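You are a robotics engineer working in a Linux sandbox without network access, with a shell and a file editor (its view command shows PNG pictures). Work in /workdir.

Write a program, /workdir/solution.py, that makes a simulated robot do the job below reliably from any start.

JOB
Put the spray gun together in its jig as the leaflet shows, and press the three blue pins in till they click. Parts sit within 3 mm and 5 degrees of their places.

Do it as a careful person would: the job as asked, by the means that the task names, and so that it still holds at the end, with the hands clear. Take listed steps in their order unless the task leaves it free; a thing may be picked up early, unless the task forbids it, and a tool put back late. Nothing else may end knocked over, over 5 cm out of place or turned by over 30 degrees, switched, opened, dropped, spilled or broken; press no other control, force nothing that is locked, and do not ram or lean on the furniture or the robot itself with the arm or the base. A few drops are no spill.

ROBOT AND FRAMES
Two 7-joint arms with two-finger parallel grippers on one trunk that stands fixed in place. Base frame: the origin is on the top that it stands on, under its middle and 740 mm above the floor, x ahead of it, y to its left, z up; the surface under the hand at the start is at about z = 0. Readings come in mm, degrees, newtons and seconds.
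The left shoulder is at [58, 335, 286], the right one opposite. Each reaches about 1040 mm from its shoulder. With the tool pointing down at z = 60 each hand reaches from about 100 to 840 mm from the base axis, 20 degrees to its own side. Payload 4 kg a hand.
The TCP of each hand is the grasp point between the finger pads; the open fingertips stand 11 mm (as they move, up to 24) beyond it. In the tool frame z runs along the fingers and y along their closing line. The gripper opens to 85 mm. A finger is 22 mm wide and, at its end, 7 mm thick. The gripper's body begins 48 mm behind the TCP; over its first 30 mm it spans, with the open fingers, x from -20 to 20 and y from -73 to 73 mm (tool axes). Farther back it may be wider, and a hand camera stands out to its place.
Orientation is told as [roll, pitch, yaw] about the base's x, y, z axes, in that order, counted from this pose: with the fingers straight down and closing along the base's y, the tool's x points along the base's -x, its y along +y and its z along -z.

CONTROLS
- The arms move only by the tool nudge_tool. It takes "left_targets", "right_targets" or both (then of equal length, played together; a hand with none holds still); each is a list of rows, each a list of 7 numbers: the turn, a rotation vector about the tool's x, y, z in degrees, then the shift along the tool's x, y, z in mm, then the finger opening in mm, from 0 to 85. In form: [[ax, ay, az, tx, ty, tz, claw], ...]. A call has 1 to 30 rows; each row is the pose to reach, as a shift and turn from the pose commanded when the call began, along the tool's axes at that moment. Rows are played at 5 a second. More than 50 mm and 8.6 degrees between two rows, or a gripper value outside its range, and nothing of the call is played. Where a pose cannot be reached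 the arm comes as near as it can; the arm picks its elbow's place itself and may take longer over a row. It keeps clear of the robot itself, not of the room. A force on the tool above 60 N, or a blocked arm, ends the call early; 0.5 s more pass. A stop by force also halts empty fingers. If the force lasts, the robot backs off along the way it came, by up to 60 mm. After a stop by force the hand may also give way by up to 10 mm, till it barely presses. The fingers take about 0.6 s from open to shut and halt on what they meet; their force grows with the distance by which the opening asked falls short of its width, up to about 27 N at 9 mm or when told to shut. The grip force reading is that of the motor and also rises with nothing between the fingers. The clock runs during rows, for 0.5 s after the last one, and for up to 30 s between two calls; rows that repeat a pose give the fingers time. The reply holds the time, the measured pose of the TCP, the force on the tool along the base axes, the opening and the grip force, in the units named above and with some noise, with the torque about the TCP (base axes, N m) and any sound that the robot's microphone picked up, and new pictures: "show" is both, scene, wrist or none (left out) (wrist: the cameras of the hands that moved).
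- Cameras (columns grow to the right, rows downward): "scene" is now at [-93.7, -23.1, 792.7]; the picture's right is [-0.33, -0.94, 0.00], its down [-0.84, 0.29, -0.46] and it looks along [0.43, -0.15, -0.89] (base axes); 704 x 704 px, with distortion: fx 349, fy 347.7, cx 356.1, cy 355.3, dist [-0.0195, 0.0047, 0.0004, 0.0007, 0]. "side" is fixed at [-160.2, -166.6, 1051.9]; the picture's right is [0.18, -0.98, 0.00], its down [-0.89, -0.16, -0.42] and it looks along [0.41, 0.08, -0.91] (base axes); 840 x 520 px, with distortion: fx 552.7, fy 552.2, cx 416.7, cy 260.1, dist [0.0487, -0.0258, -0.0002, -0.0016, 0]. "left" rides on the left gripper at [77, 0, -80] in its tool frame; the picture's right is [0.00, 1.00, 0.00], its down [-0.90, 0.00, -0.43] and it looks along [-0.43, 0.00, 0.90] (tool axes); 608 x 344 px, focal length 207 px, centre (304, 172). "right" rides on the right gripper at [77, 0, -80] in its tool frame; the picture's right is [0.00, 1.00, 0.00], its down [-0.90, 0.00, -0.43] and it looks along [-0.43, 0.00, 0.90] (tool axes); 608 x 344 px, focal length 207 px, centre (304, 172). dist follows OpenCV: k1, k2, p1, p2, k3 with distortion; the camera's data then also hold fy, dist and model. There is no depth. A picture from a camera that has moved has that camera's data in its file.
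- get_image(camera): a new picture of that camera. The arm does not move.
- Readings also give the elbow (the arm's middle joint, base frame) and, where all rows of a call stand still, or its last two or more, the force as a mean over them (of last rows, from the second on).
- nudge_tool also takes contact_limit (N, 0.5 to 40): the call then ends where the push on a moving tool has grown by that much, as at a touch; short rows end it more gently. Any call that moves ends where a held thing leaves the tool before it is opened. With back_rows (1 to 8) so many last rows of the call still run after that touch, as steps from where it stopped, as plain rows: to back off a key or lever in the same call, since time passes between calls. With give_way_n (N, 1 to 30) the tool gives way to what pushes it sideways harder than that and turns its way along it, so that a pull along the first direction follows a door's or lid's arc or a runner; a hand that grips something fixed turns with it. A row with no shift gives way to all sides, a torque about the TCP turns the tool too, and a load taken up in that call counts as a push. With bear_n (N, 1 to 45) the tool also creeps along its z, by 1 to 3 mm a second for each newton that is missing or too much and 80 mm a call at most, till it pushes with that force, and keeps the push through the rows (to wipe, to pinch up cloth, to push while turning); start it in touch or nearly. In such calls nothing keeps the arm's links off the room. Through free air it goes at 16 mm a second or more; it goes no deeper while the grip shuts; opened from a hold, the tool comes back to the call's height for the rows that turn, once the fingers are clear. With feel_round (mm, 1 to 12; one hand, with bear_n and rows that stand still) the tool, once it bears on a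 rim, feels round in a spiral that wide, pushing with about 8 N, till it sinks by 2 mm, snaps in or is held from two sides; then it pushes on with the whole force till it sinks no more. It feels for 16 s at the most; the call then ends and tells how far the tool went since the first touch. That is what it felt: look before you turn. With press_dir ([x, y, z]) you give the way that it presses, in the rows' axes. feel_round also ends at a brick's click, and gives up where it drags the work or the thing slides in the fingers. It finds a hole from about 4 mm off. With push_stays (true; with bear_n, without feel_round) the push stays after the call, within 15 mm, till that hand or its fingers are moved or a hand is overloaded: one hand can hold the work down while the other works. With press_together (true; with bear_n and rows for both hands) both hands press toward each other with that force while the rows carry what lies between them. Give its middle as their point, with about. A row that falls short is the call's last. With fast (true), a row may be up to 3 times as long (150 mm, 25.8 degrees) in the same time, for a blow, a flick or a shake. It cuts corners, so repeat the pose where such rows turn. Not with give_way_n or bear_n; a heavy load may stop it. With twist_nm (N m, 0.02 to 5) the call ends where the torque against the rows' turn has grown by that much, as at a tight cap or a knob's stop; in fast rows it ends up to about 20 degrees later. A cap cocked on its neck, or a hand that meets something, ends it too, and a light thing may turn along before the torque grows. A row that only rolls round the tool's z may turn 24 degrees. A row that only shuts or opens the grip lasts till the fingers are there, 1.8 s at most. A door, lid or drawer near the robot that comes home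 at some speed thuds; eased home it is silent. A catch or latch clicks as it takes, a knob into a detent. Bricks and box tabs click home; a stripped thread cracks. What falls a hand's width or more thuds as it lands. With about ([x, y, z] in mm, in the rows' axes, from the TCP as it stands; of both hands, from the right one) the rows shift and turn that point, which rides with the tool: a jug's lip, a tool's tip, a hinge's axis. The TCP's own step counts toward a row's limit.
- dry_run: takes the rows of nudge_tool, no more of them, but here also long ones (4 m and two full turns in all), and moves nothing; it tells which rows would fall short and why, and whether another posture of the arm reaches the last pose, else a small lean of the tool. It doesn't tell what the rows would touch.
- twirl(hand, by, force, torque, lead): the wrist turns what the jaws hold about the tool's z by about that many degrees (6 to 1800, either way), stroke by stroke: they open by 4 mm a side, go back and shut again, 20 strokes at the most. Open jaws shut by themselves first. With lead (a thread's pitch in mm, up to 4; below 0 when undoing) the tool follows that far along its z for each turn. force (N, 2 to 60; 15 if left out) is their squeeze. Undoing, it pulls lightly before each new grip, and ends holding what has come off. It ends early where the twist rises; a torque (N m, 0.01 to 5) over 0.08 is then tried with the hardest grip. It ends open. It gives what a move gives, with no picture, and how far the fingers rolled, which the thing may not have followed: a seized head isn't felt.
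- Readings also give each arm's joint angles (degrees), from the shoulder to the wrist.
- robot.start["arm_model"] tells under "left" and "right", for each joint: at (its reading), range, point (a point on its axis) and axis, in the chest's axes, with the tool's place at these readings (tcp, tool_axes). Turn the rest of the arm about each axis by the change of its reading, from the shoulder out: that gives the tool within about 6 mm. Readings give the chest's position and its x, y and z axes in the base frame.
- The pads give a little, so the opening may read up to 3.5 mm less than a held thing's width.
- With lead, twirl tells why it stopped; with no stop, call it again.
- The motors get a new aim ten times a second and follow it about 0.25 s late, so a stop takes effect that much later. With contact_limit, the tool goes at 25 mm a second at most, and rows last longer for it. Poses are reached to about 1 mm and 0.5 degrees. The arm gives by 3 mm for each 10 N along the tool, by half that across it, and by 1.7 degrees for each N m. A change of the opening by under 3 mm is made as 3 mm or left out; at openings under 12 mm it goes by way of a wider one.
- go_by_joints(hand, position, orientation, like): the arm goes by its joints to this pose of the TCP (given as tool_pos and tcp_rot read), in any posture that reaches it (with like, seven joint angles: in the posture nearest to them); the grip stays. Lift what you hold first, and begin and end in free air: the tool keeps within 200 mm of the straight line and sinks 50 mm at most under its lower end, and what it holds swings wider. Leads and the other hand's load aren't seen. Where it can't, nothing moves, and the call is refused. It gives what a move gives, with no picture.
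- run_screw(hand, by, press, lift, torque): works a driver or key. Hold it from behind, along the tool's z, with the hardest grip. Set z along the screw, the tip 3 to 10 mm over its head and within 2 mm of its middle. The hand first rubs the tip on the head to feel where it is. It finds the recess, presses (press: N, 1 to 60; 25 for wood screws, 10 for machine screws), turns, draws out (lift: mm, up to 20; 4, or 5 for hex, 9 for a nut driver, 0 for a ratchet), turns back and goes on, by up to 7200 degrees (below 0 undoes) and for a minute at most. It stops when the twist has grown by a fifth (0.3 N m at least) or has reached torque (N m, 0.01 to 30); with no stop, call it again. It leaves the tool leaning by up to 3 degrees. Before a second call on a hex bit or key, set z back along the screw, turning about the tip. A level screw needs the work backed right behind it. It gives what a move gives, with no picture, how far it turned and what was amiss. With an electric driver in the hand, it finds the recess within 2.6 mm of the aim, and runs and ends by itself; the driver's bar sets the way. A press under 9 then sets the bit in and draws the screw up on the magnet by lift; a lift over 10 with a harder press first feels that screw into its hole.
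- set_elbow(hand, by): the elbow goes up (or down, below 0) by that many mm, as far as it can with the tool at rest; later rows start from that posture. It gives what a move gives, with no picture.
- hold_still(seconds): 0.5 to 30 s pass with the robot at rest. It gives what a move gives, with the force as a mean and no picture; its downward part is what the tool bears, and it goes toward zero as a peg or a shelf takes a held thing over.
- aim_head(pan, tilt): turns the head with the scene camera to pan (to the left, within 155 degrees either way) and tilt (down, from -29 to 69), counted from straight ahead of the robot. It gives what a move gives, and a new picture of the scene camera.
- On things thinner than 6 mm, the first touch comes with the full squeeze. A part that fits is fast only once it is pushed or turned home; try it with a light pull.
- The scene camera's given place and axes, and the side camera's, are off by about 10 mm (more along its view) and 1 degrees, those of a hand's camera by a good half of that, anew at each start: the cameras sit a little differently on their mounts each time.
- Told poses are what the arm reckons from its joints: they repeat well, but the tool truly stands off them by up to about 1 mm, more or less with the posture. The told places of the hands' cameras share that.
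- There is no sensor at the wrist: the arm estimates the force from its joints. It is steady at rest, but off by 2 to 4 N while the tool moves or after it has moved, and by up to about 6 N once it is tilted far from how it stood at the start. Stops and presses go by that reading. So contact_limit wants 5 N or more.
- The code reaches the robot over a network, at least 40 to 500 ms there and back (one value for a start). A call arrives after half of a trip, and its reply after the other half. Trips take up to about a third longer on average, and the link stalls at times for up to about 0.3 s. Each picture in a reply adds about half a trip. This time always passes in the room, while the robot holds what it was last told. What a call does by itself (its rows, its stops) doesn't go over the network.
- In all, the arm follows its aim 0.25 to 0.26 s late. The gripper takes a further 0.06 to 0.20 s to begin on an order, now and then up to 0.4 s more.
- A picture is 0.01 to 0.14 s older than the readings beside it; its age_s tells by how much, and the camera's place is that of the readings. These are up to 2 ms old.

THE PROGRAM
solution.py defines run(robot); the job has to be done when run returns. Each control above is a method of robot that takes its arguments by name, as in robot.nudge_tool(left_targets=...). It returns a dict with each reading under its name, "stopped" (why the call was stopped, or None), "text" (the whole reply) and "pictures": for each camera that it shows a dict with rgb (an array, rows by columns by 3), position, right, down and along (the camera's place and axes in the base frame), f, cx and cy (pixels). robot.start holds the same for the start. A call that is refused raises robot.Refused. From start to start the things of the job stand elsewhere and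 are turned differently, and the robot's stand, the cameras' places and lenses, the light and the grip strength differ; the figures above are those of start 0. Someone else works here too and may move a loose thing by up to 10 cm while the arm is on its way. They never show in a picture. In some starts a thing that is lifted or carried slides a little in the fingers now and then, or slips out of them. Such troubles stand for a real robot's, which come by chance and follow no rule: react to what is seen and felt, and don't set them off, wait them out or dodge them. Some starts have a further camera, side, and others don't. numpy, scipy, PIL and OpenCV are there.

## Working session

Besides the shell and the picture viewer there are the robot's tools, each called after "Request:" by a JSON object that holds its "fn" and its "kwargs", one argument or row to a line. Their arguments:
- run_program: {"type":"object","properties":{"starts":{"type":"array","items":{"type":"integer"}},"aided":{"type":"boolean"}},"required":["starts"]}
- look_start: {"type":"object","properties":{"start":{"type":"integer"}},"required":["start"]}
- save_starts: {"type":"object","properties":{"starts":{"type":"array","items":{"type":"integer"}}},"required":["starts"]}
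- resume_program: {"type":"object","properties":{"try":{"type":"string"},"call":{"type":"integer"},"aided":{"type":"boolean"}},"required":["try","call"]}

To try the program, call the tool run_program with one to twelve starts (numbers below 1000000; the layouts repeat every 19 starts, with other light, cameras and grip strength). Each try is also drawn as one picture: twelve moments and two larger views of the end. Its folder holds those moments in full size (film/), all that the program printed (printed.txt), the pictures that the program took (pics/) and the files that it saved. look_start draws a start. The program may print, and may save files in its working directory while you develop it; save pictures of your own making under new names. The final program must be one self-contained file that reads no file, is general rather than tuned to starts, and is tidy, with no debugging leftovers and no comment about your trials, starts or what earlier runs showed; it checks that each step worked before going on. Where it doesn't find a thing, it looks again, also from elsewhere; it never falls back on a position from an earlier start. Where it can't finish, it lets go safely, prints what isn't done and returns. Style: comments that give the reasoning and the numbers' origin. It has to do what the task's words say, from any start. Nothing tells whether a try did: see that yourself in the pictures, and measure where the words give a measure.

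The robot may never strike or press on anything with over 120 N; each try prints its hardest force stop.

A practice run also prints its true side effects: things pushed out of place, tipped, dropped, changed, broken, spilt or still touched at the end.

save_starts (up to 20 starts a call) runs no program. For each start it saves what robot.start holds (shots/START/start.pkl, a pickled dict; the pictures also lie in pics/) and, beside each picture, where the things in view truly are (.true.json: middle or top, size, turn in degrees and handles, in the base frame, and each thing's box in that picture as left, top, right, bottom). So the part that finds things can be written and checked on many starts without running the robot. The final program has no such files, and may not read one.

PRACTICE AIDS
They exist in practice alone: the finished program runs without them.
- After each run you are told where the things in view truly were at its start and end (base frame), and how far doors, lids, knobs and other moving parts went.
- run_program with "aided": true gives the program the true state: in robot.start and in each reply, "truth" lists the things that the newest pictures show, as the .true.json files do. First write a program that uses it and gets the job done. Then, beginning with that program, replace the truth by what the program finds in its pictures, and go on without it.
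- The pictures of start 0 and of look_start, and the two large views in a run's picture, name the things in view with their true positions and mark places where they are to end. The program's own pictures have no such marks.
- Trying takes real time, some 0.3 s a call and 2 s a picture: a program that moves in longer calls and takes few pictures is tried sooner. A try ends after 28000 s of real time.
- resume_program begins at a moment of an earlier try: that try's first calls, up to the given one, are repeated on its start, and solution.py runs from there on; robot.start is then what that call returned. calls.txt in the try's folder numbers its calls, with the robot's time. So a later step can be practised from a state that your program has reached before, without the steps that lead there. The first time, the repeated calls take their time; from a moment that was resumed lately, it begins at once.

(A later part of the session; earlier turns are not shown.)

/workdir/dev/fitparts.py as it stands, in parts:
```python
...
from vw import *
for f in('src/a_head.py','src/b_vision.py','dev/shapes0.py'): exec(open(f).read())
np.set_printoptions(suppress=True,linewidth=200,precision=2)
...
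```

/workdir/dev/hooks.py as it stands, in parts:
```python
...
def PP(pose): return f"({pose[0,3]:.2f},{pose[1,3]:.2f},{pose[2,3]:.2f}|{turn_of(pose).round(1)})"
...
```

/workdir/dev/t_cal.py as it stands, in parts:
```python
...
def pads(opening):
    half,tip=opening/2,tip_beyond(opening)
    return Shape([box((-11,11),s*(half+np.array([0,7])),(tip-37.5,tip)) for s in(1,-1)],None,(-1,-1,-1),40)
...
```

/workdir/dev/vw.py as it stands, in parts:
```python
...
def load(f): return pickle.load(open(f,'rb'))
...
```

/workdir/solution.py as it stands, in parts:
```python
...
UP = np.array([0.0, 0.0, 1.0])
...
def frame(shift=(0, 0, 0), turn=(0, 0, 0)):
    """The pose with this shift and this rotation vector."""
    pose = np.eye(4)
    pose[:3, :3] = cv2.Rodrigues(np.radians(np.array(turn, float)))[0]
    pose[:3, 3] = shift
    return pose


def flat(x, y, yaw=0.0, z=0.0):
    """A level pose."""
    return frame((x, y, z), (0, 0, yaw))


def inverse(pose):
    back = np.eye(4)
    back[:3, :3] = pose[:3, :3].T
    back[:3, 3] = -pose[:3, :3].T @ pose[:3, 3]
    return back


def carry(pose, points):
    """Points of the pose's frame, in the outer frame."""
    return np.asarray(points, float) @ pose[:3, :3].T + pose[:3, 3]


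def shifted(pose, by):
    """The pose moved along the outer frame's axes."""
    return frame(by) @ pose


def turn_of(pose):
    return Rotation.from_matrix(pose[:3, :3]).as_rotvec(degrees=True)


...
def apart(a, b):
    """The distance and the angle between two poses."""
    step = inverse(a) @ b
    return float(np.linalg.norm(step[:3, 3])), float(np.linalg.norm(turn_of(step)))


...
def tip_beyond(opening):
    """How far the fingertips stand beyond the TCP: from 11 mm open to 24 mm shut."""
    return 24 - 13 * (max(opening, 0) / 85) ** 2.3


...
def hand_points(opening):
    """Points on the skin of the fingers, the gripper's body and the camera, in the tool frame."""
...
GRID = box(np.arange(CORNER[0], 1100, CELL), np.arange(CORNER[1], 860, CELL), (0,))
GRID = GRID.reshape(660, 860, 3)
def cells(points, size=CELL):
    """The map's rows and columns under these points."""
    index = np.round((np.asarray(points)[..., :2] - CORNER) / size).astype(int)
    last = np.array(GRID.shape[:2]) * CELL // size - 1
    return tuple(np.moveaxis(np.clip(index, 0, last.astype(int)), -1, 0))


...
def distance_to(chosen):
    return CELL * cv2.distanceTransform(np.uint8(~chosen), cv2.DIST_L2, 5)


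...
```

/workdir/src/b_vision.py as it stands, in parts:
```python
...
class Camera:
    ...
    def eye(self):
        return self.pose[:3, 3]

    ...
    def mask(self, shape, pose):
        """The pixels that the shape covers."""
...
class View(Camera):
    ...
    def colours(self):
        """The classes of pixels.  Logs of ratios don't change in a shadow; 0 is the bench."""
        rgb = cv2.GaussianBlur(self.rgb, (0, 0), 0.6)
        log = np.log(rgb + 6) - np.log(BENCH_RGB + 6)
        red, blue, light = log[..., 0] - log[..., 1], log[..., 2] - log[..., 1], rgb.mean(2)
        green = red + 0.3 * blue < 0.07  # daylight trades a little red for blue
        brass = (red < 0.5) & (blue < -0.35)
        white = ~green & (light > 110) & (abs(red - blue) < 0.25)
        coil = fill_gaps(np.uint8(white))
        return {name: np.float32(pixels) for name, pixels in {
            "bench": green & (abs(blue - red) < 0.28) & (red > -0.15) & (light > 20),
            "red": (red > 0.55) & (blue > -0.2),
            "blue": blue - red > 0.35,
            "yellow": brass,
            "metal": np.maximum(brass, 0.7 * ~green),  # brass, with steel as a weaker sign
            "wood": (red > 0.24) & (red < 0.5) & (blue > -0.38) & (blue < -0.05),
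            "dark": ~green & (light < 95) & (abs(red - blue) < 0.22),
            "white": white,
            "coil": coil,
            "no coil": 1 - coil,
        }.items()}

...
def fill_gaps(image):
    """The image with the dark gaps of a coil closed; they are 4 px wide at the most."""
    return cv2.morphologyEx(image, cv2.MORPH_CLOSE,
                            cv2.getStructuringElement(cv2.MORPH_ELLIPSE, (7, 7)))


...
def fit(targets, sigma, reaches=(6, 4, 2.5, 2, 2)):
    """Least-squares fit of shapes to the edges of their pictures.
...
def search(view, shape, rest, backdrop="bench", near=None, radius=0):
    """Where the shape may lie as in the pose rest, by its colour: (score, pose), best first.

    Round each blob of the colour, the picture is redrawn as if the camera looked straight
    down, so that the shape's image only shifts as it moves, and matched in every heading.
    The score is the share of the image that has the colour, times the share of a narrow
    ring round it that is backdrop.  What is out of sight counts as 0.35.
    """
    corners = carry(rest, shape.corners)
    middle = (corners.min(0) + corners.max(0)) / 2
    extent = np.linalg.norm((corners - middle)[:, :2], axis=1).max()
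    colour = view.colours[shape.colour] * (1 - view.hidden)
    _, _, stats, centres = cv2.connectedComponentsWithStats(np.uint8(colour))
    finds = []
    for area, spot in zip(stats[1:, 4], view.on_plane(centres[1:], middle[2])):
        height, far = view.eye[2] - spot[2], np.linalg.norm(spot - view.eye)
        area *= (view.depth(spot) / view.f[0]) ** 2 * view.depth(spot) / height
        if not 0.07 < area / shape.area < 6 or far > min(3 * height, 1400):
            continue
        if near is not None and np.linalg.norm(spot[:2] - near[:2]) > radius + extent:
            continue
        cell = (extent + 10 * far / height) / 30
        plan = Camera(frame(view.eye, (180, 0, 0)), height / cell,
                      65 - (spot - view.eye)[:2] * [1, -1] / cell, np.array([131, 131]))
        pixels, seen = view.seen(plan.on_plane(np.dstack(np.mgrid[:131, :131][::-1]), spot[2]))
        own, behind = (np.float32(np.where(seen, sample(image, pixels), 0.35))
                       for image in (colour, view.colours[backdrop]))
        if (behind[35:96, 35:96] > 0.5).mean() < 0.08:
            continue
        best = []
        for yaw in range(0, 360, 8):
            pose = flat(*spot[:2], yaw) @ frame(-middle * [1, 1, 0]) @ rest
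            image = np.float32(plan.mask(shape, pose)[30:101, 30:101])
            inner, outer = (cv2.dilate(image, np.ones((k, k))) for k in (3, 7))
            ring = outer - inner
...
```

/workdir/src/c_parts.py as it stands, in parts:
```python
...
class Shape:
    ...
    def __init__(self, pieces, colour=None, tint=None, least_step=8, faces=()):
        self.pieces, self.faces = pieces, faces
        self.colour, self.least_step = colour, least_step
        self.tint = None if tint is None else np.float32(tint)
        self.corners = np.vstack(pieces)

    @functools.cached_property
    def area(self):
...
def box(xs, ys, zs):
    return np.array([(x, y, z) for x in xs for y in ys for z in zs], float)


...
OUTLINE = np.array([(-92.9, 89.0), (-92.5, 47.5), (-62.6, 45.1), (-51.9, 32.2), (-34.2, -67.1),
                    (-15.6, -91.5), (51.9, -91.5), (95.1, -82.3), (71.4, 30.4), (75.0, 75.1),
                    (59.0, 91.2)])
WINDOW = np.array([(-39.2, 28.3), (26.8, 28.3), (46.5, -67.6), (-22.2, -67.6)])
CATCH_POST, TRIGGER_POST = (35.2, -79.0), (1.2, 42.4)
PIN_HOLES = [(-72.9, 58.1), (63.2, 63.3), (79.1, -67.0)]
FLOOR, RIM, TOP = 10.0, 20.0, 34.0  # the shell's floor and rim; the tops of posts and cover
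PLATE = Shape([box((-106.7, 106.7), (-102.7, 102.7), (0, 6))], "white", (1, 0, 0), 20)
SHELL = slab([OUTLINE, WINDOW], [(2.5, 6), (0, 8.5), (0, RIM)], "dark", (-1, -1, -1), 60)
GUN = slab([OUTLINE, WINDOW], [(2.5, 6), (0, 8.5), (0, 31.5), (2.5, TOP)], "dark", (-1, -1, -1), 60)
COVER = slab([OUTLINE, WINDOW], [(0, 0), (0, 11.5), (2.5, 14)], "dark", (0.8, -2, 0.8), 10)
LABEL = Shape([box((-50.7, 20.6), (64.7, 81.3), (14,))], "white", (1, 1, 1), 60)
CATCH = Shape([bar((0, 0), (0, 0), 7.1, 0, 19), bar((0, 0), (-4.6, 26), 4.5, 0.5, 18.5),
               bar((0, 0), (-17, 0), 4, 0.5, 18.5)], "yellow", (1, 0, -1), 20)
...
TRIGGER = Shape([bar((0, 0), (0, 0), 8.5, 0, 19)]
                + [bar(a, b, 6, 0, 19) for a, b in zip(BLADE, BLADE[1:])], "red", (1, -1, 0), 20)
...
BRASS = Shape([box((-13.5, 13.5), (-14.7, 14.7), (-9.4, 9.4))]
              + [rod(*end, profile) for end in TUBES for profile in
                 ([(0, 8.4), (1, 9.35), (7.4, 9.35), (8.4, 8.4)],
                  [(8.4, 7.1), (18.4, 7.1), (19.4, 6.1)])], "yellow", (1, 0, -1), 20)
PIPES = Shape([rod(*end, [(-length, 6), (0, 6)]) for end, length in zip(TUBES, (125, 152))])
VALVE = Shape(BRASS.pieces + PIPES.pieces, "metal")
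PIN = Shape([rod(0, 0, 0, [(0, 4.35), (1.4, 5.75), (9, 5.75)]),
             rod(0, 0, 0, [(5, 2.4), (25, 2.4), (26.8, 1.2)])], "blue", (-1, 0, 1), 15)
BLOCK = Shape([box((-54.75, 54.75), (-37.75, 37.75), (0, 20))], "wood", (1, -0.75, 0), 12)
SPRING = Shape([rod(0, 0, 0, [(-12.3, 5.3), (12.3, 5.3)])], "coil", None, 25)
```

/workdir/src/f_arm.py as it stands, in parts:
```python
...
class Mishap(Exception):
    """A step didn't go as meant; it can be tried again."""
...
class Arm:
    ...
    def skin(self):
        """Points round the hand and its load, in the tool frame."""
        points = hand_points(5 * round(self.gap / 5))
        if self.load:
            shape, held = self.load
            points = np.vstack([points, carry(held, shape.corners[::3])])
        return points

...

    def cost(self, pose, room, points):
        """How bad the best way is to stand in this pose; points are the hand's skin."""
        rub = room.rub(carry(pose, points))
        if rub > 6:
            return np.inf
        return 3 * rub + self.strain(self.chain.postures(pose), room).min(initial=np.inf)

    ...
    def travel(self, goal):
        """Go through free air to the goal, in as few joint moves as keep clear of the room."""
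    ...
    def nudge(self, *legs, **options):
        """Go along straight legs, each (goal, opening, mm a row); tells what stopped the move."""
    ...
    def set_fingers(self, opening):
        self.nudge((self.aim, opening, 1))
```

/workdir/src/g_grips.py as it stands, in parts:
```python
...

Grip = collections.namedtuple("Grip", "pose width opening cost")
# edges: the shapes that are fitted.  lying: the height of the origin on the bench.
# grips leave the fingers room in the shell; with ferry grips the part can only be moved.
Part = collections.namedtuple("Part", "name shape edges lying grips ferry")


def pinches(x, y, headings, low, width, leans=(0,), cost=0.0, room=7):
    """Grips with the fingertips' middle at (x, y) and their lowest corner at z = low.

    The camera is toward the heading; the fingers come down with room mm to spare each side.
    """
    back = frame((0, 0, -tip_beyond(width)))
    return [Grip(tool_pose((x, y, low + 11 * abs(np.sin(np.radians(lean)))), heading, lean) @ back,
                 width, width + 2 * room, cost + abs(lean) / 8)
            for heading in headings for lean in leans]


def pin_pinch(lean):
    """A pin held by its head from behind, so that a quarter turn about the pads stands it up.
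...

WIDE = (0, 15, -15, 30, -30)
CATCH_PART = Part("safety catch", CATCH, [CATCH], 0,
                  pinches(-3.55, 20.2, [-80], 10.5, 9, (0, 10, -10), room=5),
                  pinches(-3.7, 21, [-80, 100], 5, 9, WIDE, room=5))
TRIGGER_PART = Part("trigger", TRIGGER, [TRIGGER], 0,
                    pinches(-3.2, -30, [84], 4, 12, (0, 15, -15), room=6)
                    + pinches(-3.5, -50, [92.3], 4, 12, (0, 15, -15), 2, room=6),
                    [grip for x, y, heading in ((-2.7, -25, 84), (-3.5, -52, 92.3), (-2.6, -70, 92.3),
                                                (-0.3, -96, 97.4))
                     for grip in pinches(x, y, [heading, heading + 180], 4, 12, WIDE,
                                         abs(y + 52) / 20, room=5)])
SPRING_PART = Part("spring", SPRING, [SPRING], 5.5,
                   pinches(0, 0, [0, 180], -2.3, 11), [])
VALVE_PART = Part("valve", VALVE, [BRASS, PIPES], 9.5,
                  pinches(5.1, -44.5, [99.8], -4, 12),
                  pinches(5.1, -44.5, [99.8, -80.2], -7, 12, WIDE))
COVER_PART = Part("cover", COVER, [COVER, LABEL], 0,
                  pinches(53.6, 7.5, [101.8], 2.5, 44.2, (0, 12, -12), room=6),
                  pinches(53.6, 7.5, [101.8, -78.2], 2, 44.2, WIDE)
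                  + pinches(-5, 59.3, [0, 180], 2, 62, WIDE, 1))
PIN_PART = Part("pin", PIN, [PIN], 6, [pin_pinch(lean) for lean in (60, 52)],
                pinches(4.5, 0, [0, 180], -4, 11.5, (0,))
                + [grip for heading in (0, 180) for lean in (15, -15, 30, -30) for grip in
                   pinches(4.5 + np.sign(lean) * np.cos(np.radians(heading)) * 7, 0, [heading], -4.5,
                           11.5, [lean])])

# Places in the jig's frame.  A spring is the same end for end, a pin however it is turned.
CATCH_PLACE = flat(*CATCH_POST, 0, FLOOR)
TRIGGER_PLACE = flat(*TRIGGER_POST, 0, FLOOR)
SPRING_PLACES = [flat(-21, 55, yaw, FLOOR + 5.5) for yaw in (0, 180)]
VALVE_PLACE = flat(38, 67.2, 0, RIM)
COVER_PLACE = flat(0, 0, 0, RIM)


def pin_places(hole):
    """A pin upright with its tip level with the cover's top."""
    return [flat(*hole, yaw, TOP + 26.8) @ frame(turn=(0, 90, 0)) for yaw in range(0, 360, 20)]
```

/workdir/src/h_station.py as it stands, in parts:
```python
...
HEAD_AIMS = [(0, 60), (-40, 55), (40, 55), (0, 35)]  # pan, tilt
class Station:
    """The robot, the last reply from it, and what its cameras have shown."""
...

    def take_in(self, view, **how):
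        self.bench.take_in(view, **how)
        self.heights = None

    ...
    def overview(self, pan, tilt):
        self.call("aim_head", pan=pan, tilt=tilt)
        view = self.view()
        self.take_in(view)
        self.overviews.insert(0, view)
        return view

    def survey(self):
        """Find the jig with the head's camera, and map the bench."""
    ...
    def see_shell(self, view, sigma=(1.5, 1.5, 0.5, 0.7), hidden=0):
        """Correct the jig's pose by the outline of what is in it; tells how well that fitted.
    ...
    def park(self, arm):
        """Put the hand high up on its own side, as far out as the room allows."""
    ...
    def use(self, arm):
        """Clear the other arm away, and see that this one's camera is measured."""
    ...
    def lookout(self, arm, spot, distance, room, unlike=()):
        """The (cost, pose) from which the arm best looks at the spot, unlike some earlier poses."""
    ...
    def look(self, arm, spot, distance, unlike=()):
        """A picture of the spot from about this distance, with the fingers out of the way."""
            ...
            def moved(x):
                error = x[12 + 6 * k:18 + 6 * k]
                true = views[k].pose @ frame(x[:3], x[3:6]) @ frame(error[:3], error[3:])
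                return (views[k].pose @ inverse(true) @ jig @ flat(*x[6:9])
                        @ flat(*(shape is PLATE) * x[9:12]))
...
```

```bash
cd /workdir && python3 - <<'EOF'
def sub(f,a,b,n=1):
    s=open(f).read(); assert a in s,(f,a); open(f,'w').write(s.replace(a,b,n))
sub('src/b_vision.py','''        coil = fill_gaps(np.uint8(white))
''','')
sub('src/b_vision.py','''            "coil": coil,
            "no coil": 1 - coil,
''','''            "coil": fill_gaps(np.uint8(white)),
''')
sub('src/b_vision.py','''    ring round it that is backdrop.  What is out of sight counts as 0.35.''','''    ring round it that is backdrop (None: any other colour).  What is out of sight counts
    as 0.35.''')
sub('src/b_vision.py','''    _, _, stats, centres''','''    backdrop = view.colours[backdrop] if backdrop else 1 - view.colours[shape.colour]
    _, _, stats, centres''')
sub('src/b_vision.py','for image in (colour, view.colours[backdrop]))','for image in (colour, backdrop))')
sub('src/c_parts.py','''        self.corners = np.vstack(pieces)
''','''        self.corners = np.vstack(pieces)
        self.middle = (self.corners.min(0) + self.corners.max(0)) / 2
''')
sub('src/f_arm.py','''    def cost(self, pose, room, points):
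        """How bad the best way is to stand in this pose; points are the hand's skin."""
        rub = room.rub(carry(pose, points))
''','''    def cost(self, pose, room, points, above=0):
        """How bad the best way is to stand in this pose; points are the hand's skin.

        What is lower than the level above doesn't count as an obstacle.
        """
        rub = room.rub(np.maximum(carry(pose, points), (-np.inf, -np.inf, above)))
''')
s=open('src/g_grips.py').read()
i=s.index('Grip = collections'); j=s.index('def pinches')
s=s[:i]+'''Grip = collections.namedtuple("Grip", "pose width opening cost")
# edges: the shapes that are fitted.  lying: the height of the origin over what it lies on.
# grips leave the fingers room in the shell; with ferry grips the part can only be moved.
# places are in the jig's frame; the part first meets something engage mm above its place,
# and is let go drop mm above it.
Part = collections.namedtuple("Part", "name shape edges lying grips ferry places engage drop")


'''+s[j:s.index('WIDE = ')]+'''WIDE = (0, 15, -15, 30, -30)
CATCH_PART = Part(
    "safety catch", CATCH, [CATCH], 0,
    pinches(-3.55, 20.2, [-80], 10.5, 9, (0, 10, -10), room=5),
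    pinches(-3.7, 21, [-80, 100], 5, 9, WIDE, room=5),
    [flat(*CATCH_POST, 0, FLOOR)], TOP - FLOOR, 0)
TRIGGER_PART = Part(
    "trigger", TRIGGER, [TRIGGER], 0,
    pinches(-3.2, -30, [84], 4, 12, (0, 15, -15), room=6)
    + pinches(-3.5, -50, [92.3], 4, 12, (0, 15, -15), 2, room=6),
    [grip for x, y, heading in ((-2.7, -25, 84), (-3.5, -52, 92.3), (-2.6, -70, 92.3), (-0.3, -96, 97.4))
     for grip in pinches(x, y, [heading, heading + 180], 4, 12, WIDE, abs(y + 52) / 20, room=5)],
    [flat(*TRIGGER_POST, 0, FLOOR)], TOP - FLOOR, 0)
SPRING_PART = Part(
    "spring", SPRING, [SPRING], 5.5,
    pinches(0, 0, [0, 180], -2.3, 11, room=4), [],
    [flat(-20.5, 55, yaw, FLOOR + 5.5) for yaw in (0, 180)], 18, 0.7)
VALVE_PART = Part(
    "valve", VALVE, [BRASS, PIPES], 9.5,
    pinches(5.1, -44.5, [99.8], -3, 12, room=4),
    pinches(5.1, -44.5, [99.8, -80.2], -7, 12, WIDE),
    [flat(38, 67.2, 0, RIM)], 12, 3.3)
COVER_PART = Part(
    "cover", COVER, [COVER, LABEL], 0,
    pinches(53.6, 7.5, [101.8], 2.5, 44.2, (0, 12, -12), room=6),
    pinches(53.6, 7.5, [101.8, -78.2], 2, 44.2, WIDE) + pinches(-5, 59.3, [0, 180], 2, 62, WIDE, 1),
    [flat(0, 0, 0, RIM)], TOP - RIM, 0)
PIN_PARTS = [Part(
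    f"pin {number}", PIN, [PIN], 5.75,
    [pin_pinch(lean) for lean in (60, 52)],
    pinches(4.5, 0, [0, 180], -4, 11.5, (0,))
    + [grip for heading in (0, 180) for lean in (15, -15, 30, -30) for grip in
       pinches(4.5 + np.sign(lean) * np.cos(np.radians(heading)) * 7, 0, [heading], -4.5, 11.5, [lean])],
    [flat(*hole, yaw, TOP + 26.8 - 10) @ frame(turn=(0, 90, 0)) for yaw in range(0, 360, 20)], 10, 0)
    for number, hole in enumerate(PIN_HOLES, 1)]
PARTS = [CATCH_PART, TRIGGER_PART, SPRING_PART, VALVE_PART, COVER_PART] + PIN_PARTS
'''
open('src/g_grips.py','w').write(s)
EOF
cat > src/i_find.py <<'EOF'


# ----------------------------------------------------------------------------
# Finding a part.
# ----------------------------------------------------------------------------


def about(point, shift, turn):
    """The motion that turns about the point and then shifts."""
    return frame(np.add(point, shift), turn) @ frame(np.negative(point))


def fit_part(part, view, place, sigma, hidden, reaches=(7, 5, 3, 2, 2)):
    """The part's fitted pose, and the share of its outline that lies on edges."""
    targets = []
    for shape in part.edges:
        covered = hidden
        if shape is PIPES:  # the pipes' ends are inside the brass
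            covered = hidden | cv2.dilate(view.mask(BRASS, place(np.zeros(len(sigma)))), np.ones((9, 9)))
        targets.append((view, shape, place, covered))
    x, counts, shares = fit(targets, sigma, reaches)
    return place(x), np.dot(counts, shares) / max(sum(counts), 20)


def fit_lying(part, view, pose, hidden=0):
    """The same for a part that lies level at about this pose."""
    middle = carry(pose, part.shape.middle)
    return fit_part(part, view, lambda x: about(middle, x[:3], x[3] * UP) @ pose,
                    (4, 4, 0.2, 6), view.hidden | hidden)


class Finder:
    """Searches the pictures for parts, and takes more pictures where it has to."""

    def __init__(self, station):
        self.station = station

    def ground(self, spot):
        """The height of what a thing at this spot would lie on."""
        def within(corners, pose):
            local = carry(inverse(pose), spot)[:2]
            return cv2.pointPolygonTest(np.float32(corners[:, :2]), local.tolist(), False) >= 0

        station = self.station
        if within(OUTLINE, station.jig) and not within(WINDOW, station.jig):
            return FLOOR if station.case is SHELL else TOP
        for shape, (pose, height) in [(PLATE, (station.jig, 6)), *station.slabs.items()]:
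            if within(cv2.convexHull(np.float32(shape.corners[:, :2]))[:, 0], pose):
                return height
        return 0

    def sightings(self, part, views):
        """Rough poses of the part on the bench, the likeliest first."""
        shape = BLOCK if part is SPRING_PART else part.shape
        finds = [find for view in views for find in
                 search(view, shape, flat(0, 0, 0, part.lying * (shape is not BLOCK)))]
        for score, pose in sorted(finds, key=lambda find: -find[0])[:4]:
            if score > 0.33 and self.station.jig_distance(carry(pose, shape.middle)) > 0:
                if shape is BLOCK:
                    self.station.slabs[BLOCK] = pose, 20
                    pose = pose @ flat(0, 0, 0, 25.5)
                yield pose

    def spot(self, part, view, near, radius):
        """The part's pose in a close picture, or None if it isn't within radius of near."""
        station = self.station
        if part is SPRING_PART:
            for score, pose in search(view, BLOCK, np.eye(4), None, near, radius)[:1]:
                x, _, (share,) = fit([(view, BLOCK, lambda x: pose @ flat(*x), view.hidden)], (4, 4, 4))
                if share > 0.5:
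                    station.slabs[BLOCK] = pose @ flat(*x), 20
        levels = {0, self.ground(near)}
        if station.jig_distance(near) < radius and part is not COVER_PART:
            levels |= {6, self.ground(carry(station.jig, (0, 70, 0)))}
        finds = []
        for level in levels:
            rest = flat(0, 0, 0, level + part.lying)
            for score, pose in search(view, part.shape, rest, None, near, radius)[:3]:
                middle = carry(pose, part.shape.middle)
                if part is COVER_PART:
                    fits = level == 0 and station.jig_distance(middle) > 50
                else:
                    fits = self.ground(middle) == level
                if score > 0.35 and fits:
                    pose, share = fit_lying(part, view, pose)
                    if share > 0.55:
                        finds.append((score + share - np.linalg.norm(middle - near) / 200, pose))
        if not finds:
            return None
        pose = max(finds, key=lambda find: find[0])[1]
        station.take_in(view, radius=1.2 * view.eye[2], without=view.mask(part.shape, pose))
        return pose

    def guesses(self, part, last):
        """Poses near which the part may be, in the order in which they are worth a look."""
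        station = self.station
        if last is not None:
            yield last
        yield from self.sightings(part, station.overviews)
        for arm in station.arms:
            if arm not in station.parked:
                station.park(arm)
        for pan, tilt in HEAD_AIMS[:3]:
            yield from self.sightings(part, [station.overview(pan, tilt)])
        yield station.jig @ frame(-part.shape.middle)
        # At last the hands look over all of the bench, from the jig outward.
        spots = box(np.arange(50, 900, 190), np.arange(-700, 701, 200), (0,))
        for spot in sorted(spots, key=station.jig_distance):
            if distance_to(station.bench.bare)[cells(spot)] < 120:
                yield frame(spot - part.shape.middle)
EOF
cat > src/j_job.py <<'EOF'


# ----------------------------------------------------------------------------
# The job.
# ----------------------------------------------------------------------------

TOUCH = 8  # N; the force reading itself strays by up to 4 N on the move
CARRY = TOP + 14  # the height of a load's underside on its way


def hover(tool):
    """The pose from which the hand looks before it grips: 45 mm up, and back if it leans."""
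    return shifted(tool, 27 * UP - 18 * tool[:3, 2])


class Job:
    def __init__(self, station):
        self.station, self.finder = station, Finder(station)
        self.arm = min(station.arms, key=lambda arm: np.linalg.norm(
            arm.chain.shoulder - station.jig[:3, 3]))
        self.last = None  # where the part of this step was last known to be

    def take_over(self, arm):
        self.arm = arm
        self.station.use(arm)

    def change_cost(self, arm):
        return 0 if arm is self.arm else 3 + 2 * (arm.mount is None)

    def grip_cost(self, arm, pose, grip, room, above=0):
        """How bad it is to grip, or to let go of, a part at this pose."""
        tool = pose @ grip.pose
        cost = arm.cost(tool, room, hand_points(round(grip.opening)), above)
        if cost < np.inf:
            cost += arm.cost(hover(tool), room, hand_points(85), above) / 2
        return cost

    def ways_in(self, part):
        """(cost, arm, grip, place) for each arm and grip with which the part can be put in."""
        room, jig, ways = self.station.room(), self.station.jig, []
        for arm, grip in itertools.product(self.station.arms, part.grips):
            costs = [self.grip_cost(arm, jig @ place, grip, room, TOP + 9) for place in part.places]
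            if min(costs) < np.inf:
                ways.append((min(costs) + grip.cost, arm, grip, part.places[np.argmin(costs)]))
        if not ways:
            raise Mishap(f"no arm reaches the place of the {part.name}")
        return ways

    def options(self, part, pose, above):
        """(cost, arm, grip, place) of each way to pick the part up, the best first.

        A way with no place only moves the part to where it is easier to take.
        """
        room = self.station.room()
        ways = self.ways_in(part) + [(14 + grip.cost, arm, grip, None) for arm in self.station.arms
                                     for grip in part.ferry]
        return sorted(((cost + self.change_cost(arm) + self.grip_cost(arm, pose, grip, room, above),
                        arm, grip, place) for cost, arm, grip, place in ways), key=lambda way: way[0])

    def find(self, part):
        """The part's pose, from a close look."""
        station, tried = self.station, []
        for guess in self.finder.guesses(part, self.last):
            spot = carry(guess, part.shape.middle)
            if any(np.linalg.norm((spot - other)[:2]) < 50 for other in tried):
                continue
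            tried.append(spot)
            cost, arm, _, _ = self.options(part, guess, TOP + 9)[0]
            distance = 150 + np.ptp(part.shape.corners, axis=0).max() / 2
            if cost == np.inf:
                cost, arm = min(((station.lookout(arm, spot, distance, station.room())[0]
                                  + self.change_cost(arm), arm) for arm in station.arms),
                                key=lambda option: option[0])
            if cost < np.inf:
                self.take_over(arm)
                view = station.look(arm, spot, distance)
                self.last = self.finder.spot(part, view, spot, 140)
                if self.last is not None:
                    return self.last
                station.take_in(view, radius=1.2 * view.eye[2])
        raise Mishap(f"the {part.name} isn't to be seen")

    def stage(self, part, pose, carrier, grip):
        """A free place on the bench where the carrier can put the part for an easy pick."""
        station, room, ways = self.station, self.station.room(), self.ways_in(part)
        free = distance_to(~station.bench.bare | (room.close > 0))
        spots = GRID[::20, ::20][free[::20, ::20] > 25]
        goal = (carry(pose, part.shape.middle) + station.jig[:3, 3]) / 2
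        appeal = np.minimum(free[cells(spots)], 90) / 8 - np.linalg.norm(spots - goal, axis=1) / 40
        best, count = (np.inf, None), 0
        for spot, yaw in itertools.product(spots[np.argsort(-appeal)], range(0, 360, 30)):
            target = flat(*spot[:2], yaw, part.lying) @ frame(-part.shape.middle * [1, 1, 0])
            if free[cells(carry(target, part.shape.corners))].min() < 20:
                continue
            count += 1
            if count > 500 or (count > 100 and best[0] < 6):
                break
            cost = self.grip_cost(carrier, target, grip, room) + apart(pose, target)[1] / 200
            if cost < best[0]:
                cost += min(way + 3 * (arm is not carrier) + self.grip_cost(arm, target, other, room)
                            for way, arm, other, _ in ways)
                if cost < best[0]:
                    best = cost, target
        return best[1]

    def pick(self, part, pose, grip):
        """Look again from just above, grip the part and lift it."""
        arm, station = self.arm, self.station
        arm.travel(hover(pose @ grip.pose))
        if arm.opening < 85:
            arm.set_fingers(85)
        view = station.view(arm)
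        middle = carry(pose, part.shape.middle)
        seen, share = fit_lying(part, view, pose)
        if share < 0.55 or apart(seen, pose)[0] > 4:
            self.last = self.finder.spot(part, view, middle, 140)
            if self.last is None:
                self.last = pose
            raise Mishap(f"the {part.name} has been moved")
        self.last, tool = seen, seen @ grip.pose
        stopped = arm.nudge((hover(tool), 85, 10), (hover(tool), grip.opening, 1),
                            (shifted(tool, 22 * UP), grip.opening, 5), (tool, grip.opening, 3),
                            contact_limit=TOUCH)
        if stopped and apart(arm.pose, tool)[0] > 2:
            raise Mishap(f"the fingers met something on their way to the {part.name}")
        arm.set_fingers(0)
        # The closing fingers centre the part, and turn it till it lies along the pads.
        miss = inverse(arm.pose) @ tool
        held = frame(miss[:3, 3] * [1, 0, 1], turn_of(miss) * [0, 1, 0]) @ inverse(grip.pose)
        if not -4 < arm.gap - grip.width < 2:
            raise Mishap(f"the fingers didn't close on the {part.name}")
        arm.load = part.shape, held
        self.lift(part)

    def lift(self, part):
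        arm = self.arm
        rise = CARRY - carry(arm.pose, arm.skin())[:, 2].min()
        arm.nudge((shifted(arm.aim, 6 * UP), 0, 3), (shifted(arm.aim, max(rise, 7) * UP), 0, 12))
        self.check_hold(part)

    def check_hold(self, part):
        if self.arm.gap < 3:
            self.arm.load = None
            self.last = self.arm.pose @ frame(-part.shape.middle)
            self.last = flat(*self.last[:2, 3])
            raise Mishap(f"the {part.name} slipped out of the fingers")

    def see_load(self, part, view):
        """Measure how the part sits in the fingers: it can slide and turn only along the pads."""
        arm = self.arm
        tool, held, pinch = arm.pose, arm.load[1], (tip_beyond(arm.gap) - 4) * UP
        pose, share = fit_part(part, view, lambda x: tool @ about(pinch, x[:3], x[3:]) @ held,
                               (1.0, 0.5, 0.7, 1, 3, 1.5), view.hidden)
        if share > 0.5:
            arm.load = part.shape, inverse(tool) @ pose
        return share

    def put(self, part, place, grip, engage, drop):
        """Carry the load to the place, given in the jig's frame, and let it go there."""
        arm, station = self.arm, self.station

        def tool(rise):
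            return shifted(station.jig @ place @ inverse(arm.load[1]), rise * UP)

        height = max(CARRY - carry(tool(0), arm.skin())[:, 2].min(), engage + 8)
        arm.travel(tool(height))
        self.check_hold(part)
        view = station.view(arm)
        if part is not SPRING_PART:
            self.see_load(part, view)
        station.see_shell(view, hidden=cv2.dilate(view.mask(part.shape, arm.pose @ arm.load[1]),
                                                  np.ones((11, 11))))
        goal = tool(drop - 0.3)
        stopped = arm.nudge((tool(engage + 3), 0, 5), (tool(max(engage - 6, drop + 2)), 0, 1.5),
                            (tool(drop + 1.5), 0, 3), (goal, 0, 1), contact_limit=TOUCH)
        self.check_hold(part)
        if stopped and arm.pose[2, 3] - goal[2, 3] > 3:
            self.lift(part)
            raise Mishap(f"the {part.name} didn't go down to its place")
        arm.set_fingers(grip.width + 6)
        arm.load, self.last = None, station.jig @ place
        clear = shifted(arm.aim, 26 * UP)
        arm.nudge((clear, arm.opening, 8), (hover(arm.aim), arm.opening, 12), (hover(arm.aim), 85, 1))
        return station.view(arm)

    def fit_in(self, part):
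        """One try at taking the part and putting it into its place."""
        station = self.station
        pose = self.find(part)
        for _ in range(3):
            cost, arm, grip, place = self.options(part, pose, 0)[0]
            if cost == np.inf:
                raise Mishap(f"no hand can take the {part.name} as it lies")
            target = None if place is not None else self.stage(part, pose, arm, grip)
            self.take_over(arm)
            self.pick(part, pose, grip)
            if place is not None:
                break
            view = self.put(part, inverse(station.jig) @ target, grip, 3, 0.5)
            pose = self.finder.spot(part, view, carry(target, part.shape.middle), 60)
            if pose is None:
                raise Mishap(f"the {part.name} isn't where it was put down")
        view = self.put(part, place, grip, part.engage, part.drop)
        if part is COVER_PART:
            station.case = GUN
        station.see_shell(view, hidden=cv2.dilate(view.mask(part.shape, station.jig @ place),
                                                  np.ones((9, 9))) * (part is not COVER_PART))
        seen, share = fit_lying(part, view, station.jig @ place)
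        print(part.name, "sits", PP(inverse(station.jig @ place) @ seen), share)
        if part is not COVER_PART:
            station.fitted.append((part.shape, place))
        self.last = None
EOF
python3 - <<'EOF'
def sub(f,a,b,n=1):
    s=open(f).read(); assert a in s,(f,a); open(f,'w').write(s.replace(a,b,n))
sub('/workdir/src/h_station.py','''    def take_in(self''','''    def jig_distance(self, spot):
        """How far outside the jig's plate the spot is."""
        return (np.abs(carry(inverse(self.jig), spot)[:2]) - PLATE.corners.max(0)[:2]).max()

    def take_in(self''')
EOF
cat > dev/x2.py <<'EOF'

def truth(st, names):
    for t in st.reply.get('truth') or []:
        if t['name'] in names: print('   TRUTH', t['name'], t.get('centre'), t.get('yaw'), {k:v for k,v in t.items() if k not in ('name','centre','yaw','box','size')})
def run(robot):
    import traceback
    st = Station(robot); t=_time.time()
    st.survey(); print('jig', PP(st.jig))
    job = Job(st); job.take_over(job.arm); print('mount', PP(job.arm.mount), 'jig', PP(st.jig))
    for part in PARTS[:6]:
        print('=====', part.name, round(_time.time()-t))
        for k in range(2):
            try:
                job.fit_in(part); break
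            except Mishap as e:
                print('MISHAP', e); print(st.reply['text'][-600:])
                if job.arm.load: return
                job.arm.nudge((job.arm.aim, max(job.arm.gap+8,job.arm.opening), 1), (shifted(job.arm.aim, 45*UP), max(job.arm.gap+8,job.arm.opening), 10))
        else: return
        truth(st, ['gun shell','safety catch','trigger','trigger spring','gun valve','gun cover'])
    print('real', _time.time()-t)
EOF
python3 dev/build.py dev/hooks.py dev/x2.py && python3 -c "
import solution"
```

```text
(no output)
```

Request:
{"fn": "run_program", "kwargs": {
  "starts": [0],
  "aided": true
}}

```text
start 0: the program crashed; ended at 419 s after 133 calls; force stops 0; side effects: none; picture: runs/007_start0/film.png
truly, at the start (base frame, mm): safety catch middle [162.0, -141.0, 10.0], turned 101.0 degrees; trigger middle [322.0, 221.0, 10.0], turned 88.0 degrees; gun valve middle [471.0, 55.0, 10.0], turned -91.0 degrees; gun cover middle [264.0, -448.0, 7.0], turned 7.0 degrees; trigger spring middle [507.0, 132.0, 25.0], turned -95.0 degrees; push pin middle [326.0, 29.0, 6.0], turned -3.0 degrees; push pin middle [101.0, 185.0, 6.0], turned 50.0 degrees; push pin middle [112.0, 47.0, 6.0], turned -118.0 degrees; gun shell middle [364.0, -199.0, 20.0], turned -90.0 degrees; leaflet middle [609.0, -291.0, 133.0], turned -85.0 degrees; pump manifold middle [440.0, 330.0, 28.0], turned -90.0 degrees; parts block middle [485.0, 134.0, 11.0], turned -95.0 degrees; plunger seal middle [340.0, 277.0, 5.0], turned -90.0 degrees; plunger seal middle [340.0, 341.0, 5.0], turned -90.0 degrees; plunger seal middle [340.0, 405.0, 5.0], turned -90.0 degrees; brass ring middle [270.0, 277.0, 5.0], turned -90.0 degrees
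truly, at the end (base frame, mm): safety catch middle [297.0, -226.0, 19.0], turned -90.0 degrees; trigger middle [354.0, -199.0, 20.0], turned -90.0 degrees; gun valve middle [471.0, 55.0, 10.0], turned -91.0 degrees; gun cover middle [264.0, -448.0, 7.0], turned 7.0 degrees; trigger spring middle [507.0, 132.0, 25.0], turned -95.0 degrees; push pin middle [326.0, 29.0, 6.0], turned -3.0 degrees; push pin middle [101.0, 185.0, 6.0], turned 50.0 degrees; push pin middle [112.0, 47.0, 6.0], turned -118.0 degrees; brass ring middle [270.0, 277.0, 5.0], turned -90.0 degrees; brass ring middle [270.0, 341.0, 5.0], turned -90.0 degrees; brass ring middle [270.0, 405.0, 5.0], turned -90.0 degrees; plunger seal middle [340.0, 277.0, 5.0], turned -90.0 degrees; plunger seal middle [340.0, 341.0, 5.0], turned -90.0 degrees; plunger seal middle [340.0, 405.0, 5.0], turned -90.0 degrees; ceramic plunger middle [340.0, 793.0, 20.0], turned -90.0 degrees; pump manifold middle [440.0, 330.0, 28.0], turned -90.0 degrees
00.0,73.7|240.2,[ 0.1 45.1]) gap 85.1/0 like-dev 3 q[-2, 66, -61, 111, 133, 31, -83] 
  #125 403s r go_by (595.9,100.3,77.2|215.8,[-0.1 49. ]) gap 85.1/0 like-dev 2 q[10, 62, -50, 104, 136, 42, -111] 
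  #126 405s r go_by (680.6,100.1,80.9|191.8,[-0.1 52.9]) gap 85.1/0 like-dev 1 q[31, 59, -24, 87, 116, 43, -125] 
  #127 407s r go_by (723.5,100.2,82.1|180.0,[ 0.1 55.2]) gap 85.1/0 like-dev 1 q[41, 63, -10, 72, 96, 43, -120] 
  #129 415s r go_by (176.2,216.5,100.3|106.7,[ 0.2 -6. ]) gap 85.1/0 like-dev 1 q[92, 44, 28, 86, -29, 52, -128] 
  #130 417s r go_by (91.4,234.5,103.5|95.8,[ -0.3 -15.4]) gap 85.1/0 like-dev 1 q[104, 40, 30, 97, -38, 37, -138] 
  #131 418s r go_by (49.7,243.8,104.7|90.3,[ -0.2 -19.9]) gap 85.1/0 like-dev 1 q[111, 39, 31, 101, -41, 30, -146] 
MISHAP the arm finds no free way
taken
   REFUSED nudge_tool {'right_targets': [[0.0, 0.0, 0.0, 0.0, 0.0, 0.0, 93.1], [0.0, 0.0, 0.0, -3.0781812899310235, -5.071918366285087e-32, -8.457233587073176, 93.1], [0.0, 0.0, 0.0, -6.156362579862047, -1.0143836732570174e-31, -16.914467174146353, 93.1], [0.0, 0.0, 0.0, -9.234543869793072, -1.5215755098855259e-31, -25.371700761219532, 93.1], [0.0, 0.0, 0.0, -12.312725159724094, -2.028767346514035e-31, -33.828934348292705, 93.1], [0.0, 0.0, 0.0, -15.390906449655118, -2.535959183142543e-31, -42.28616793536588, 93.1], [0.0, 0.0, 0.0, -15.390906449655118, -2.535959183142543e-31, -42.28616793536588, 93.1]]} nudge_tool was refused: 93.1 is not a number from 0 to 85
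Traceback (most recent call last):
  File "solution.py", line 1481, in run
    job.arm.nudge((job.arm.aim, max(job.arm.gap+8,job.arm.opening), 1), (shifted(job.arm.aim, 45*UP), max(job.arm.gap+8,job.arm.opening), 10))
    ~~~~~~~~~~~~~^^^^^^^^^^^^^^^^^^^^^^^^^^^^^^^^^^^^^^^^^^^^^^^^^^^^^^^^^^^^^^^^^^^^^^^^^^^^^^^^^^^^^^^^^^^^^^^^^^^^^^^^^^^^^^^^^^^^^^^^^^^^^
  File "solution.py", line 821, in nudge
    reply = self.station.call("nudge_tool", **{self.side + "_targets": rows + rows[-1:]}, **options)
  File "solution.py", line 1438, in _logged
    try: r = _call(self, control, **a)
             ~~~~~^^^^^^^^^^^^^^^^^^^^
  File "solution.py", line 940, in call
    raise Mishap(f"{control} was refused: {why}") from None
<run_path>.Mishap: nudge_tool was refused: 93.1 is not a number from 0 to 85
```

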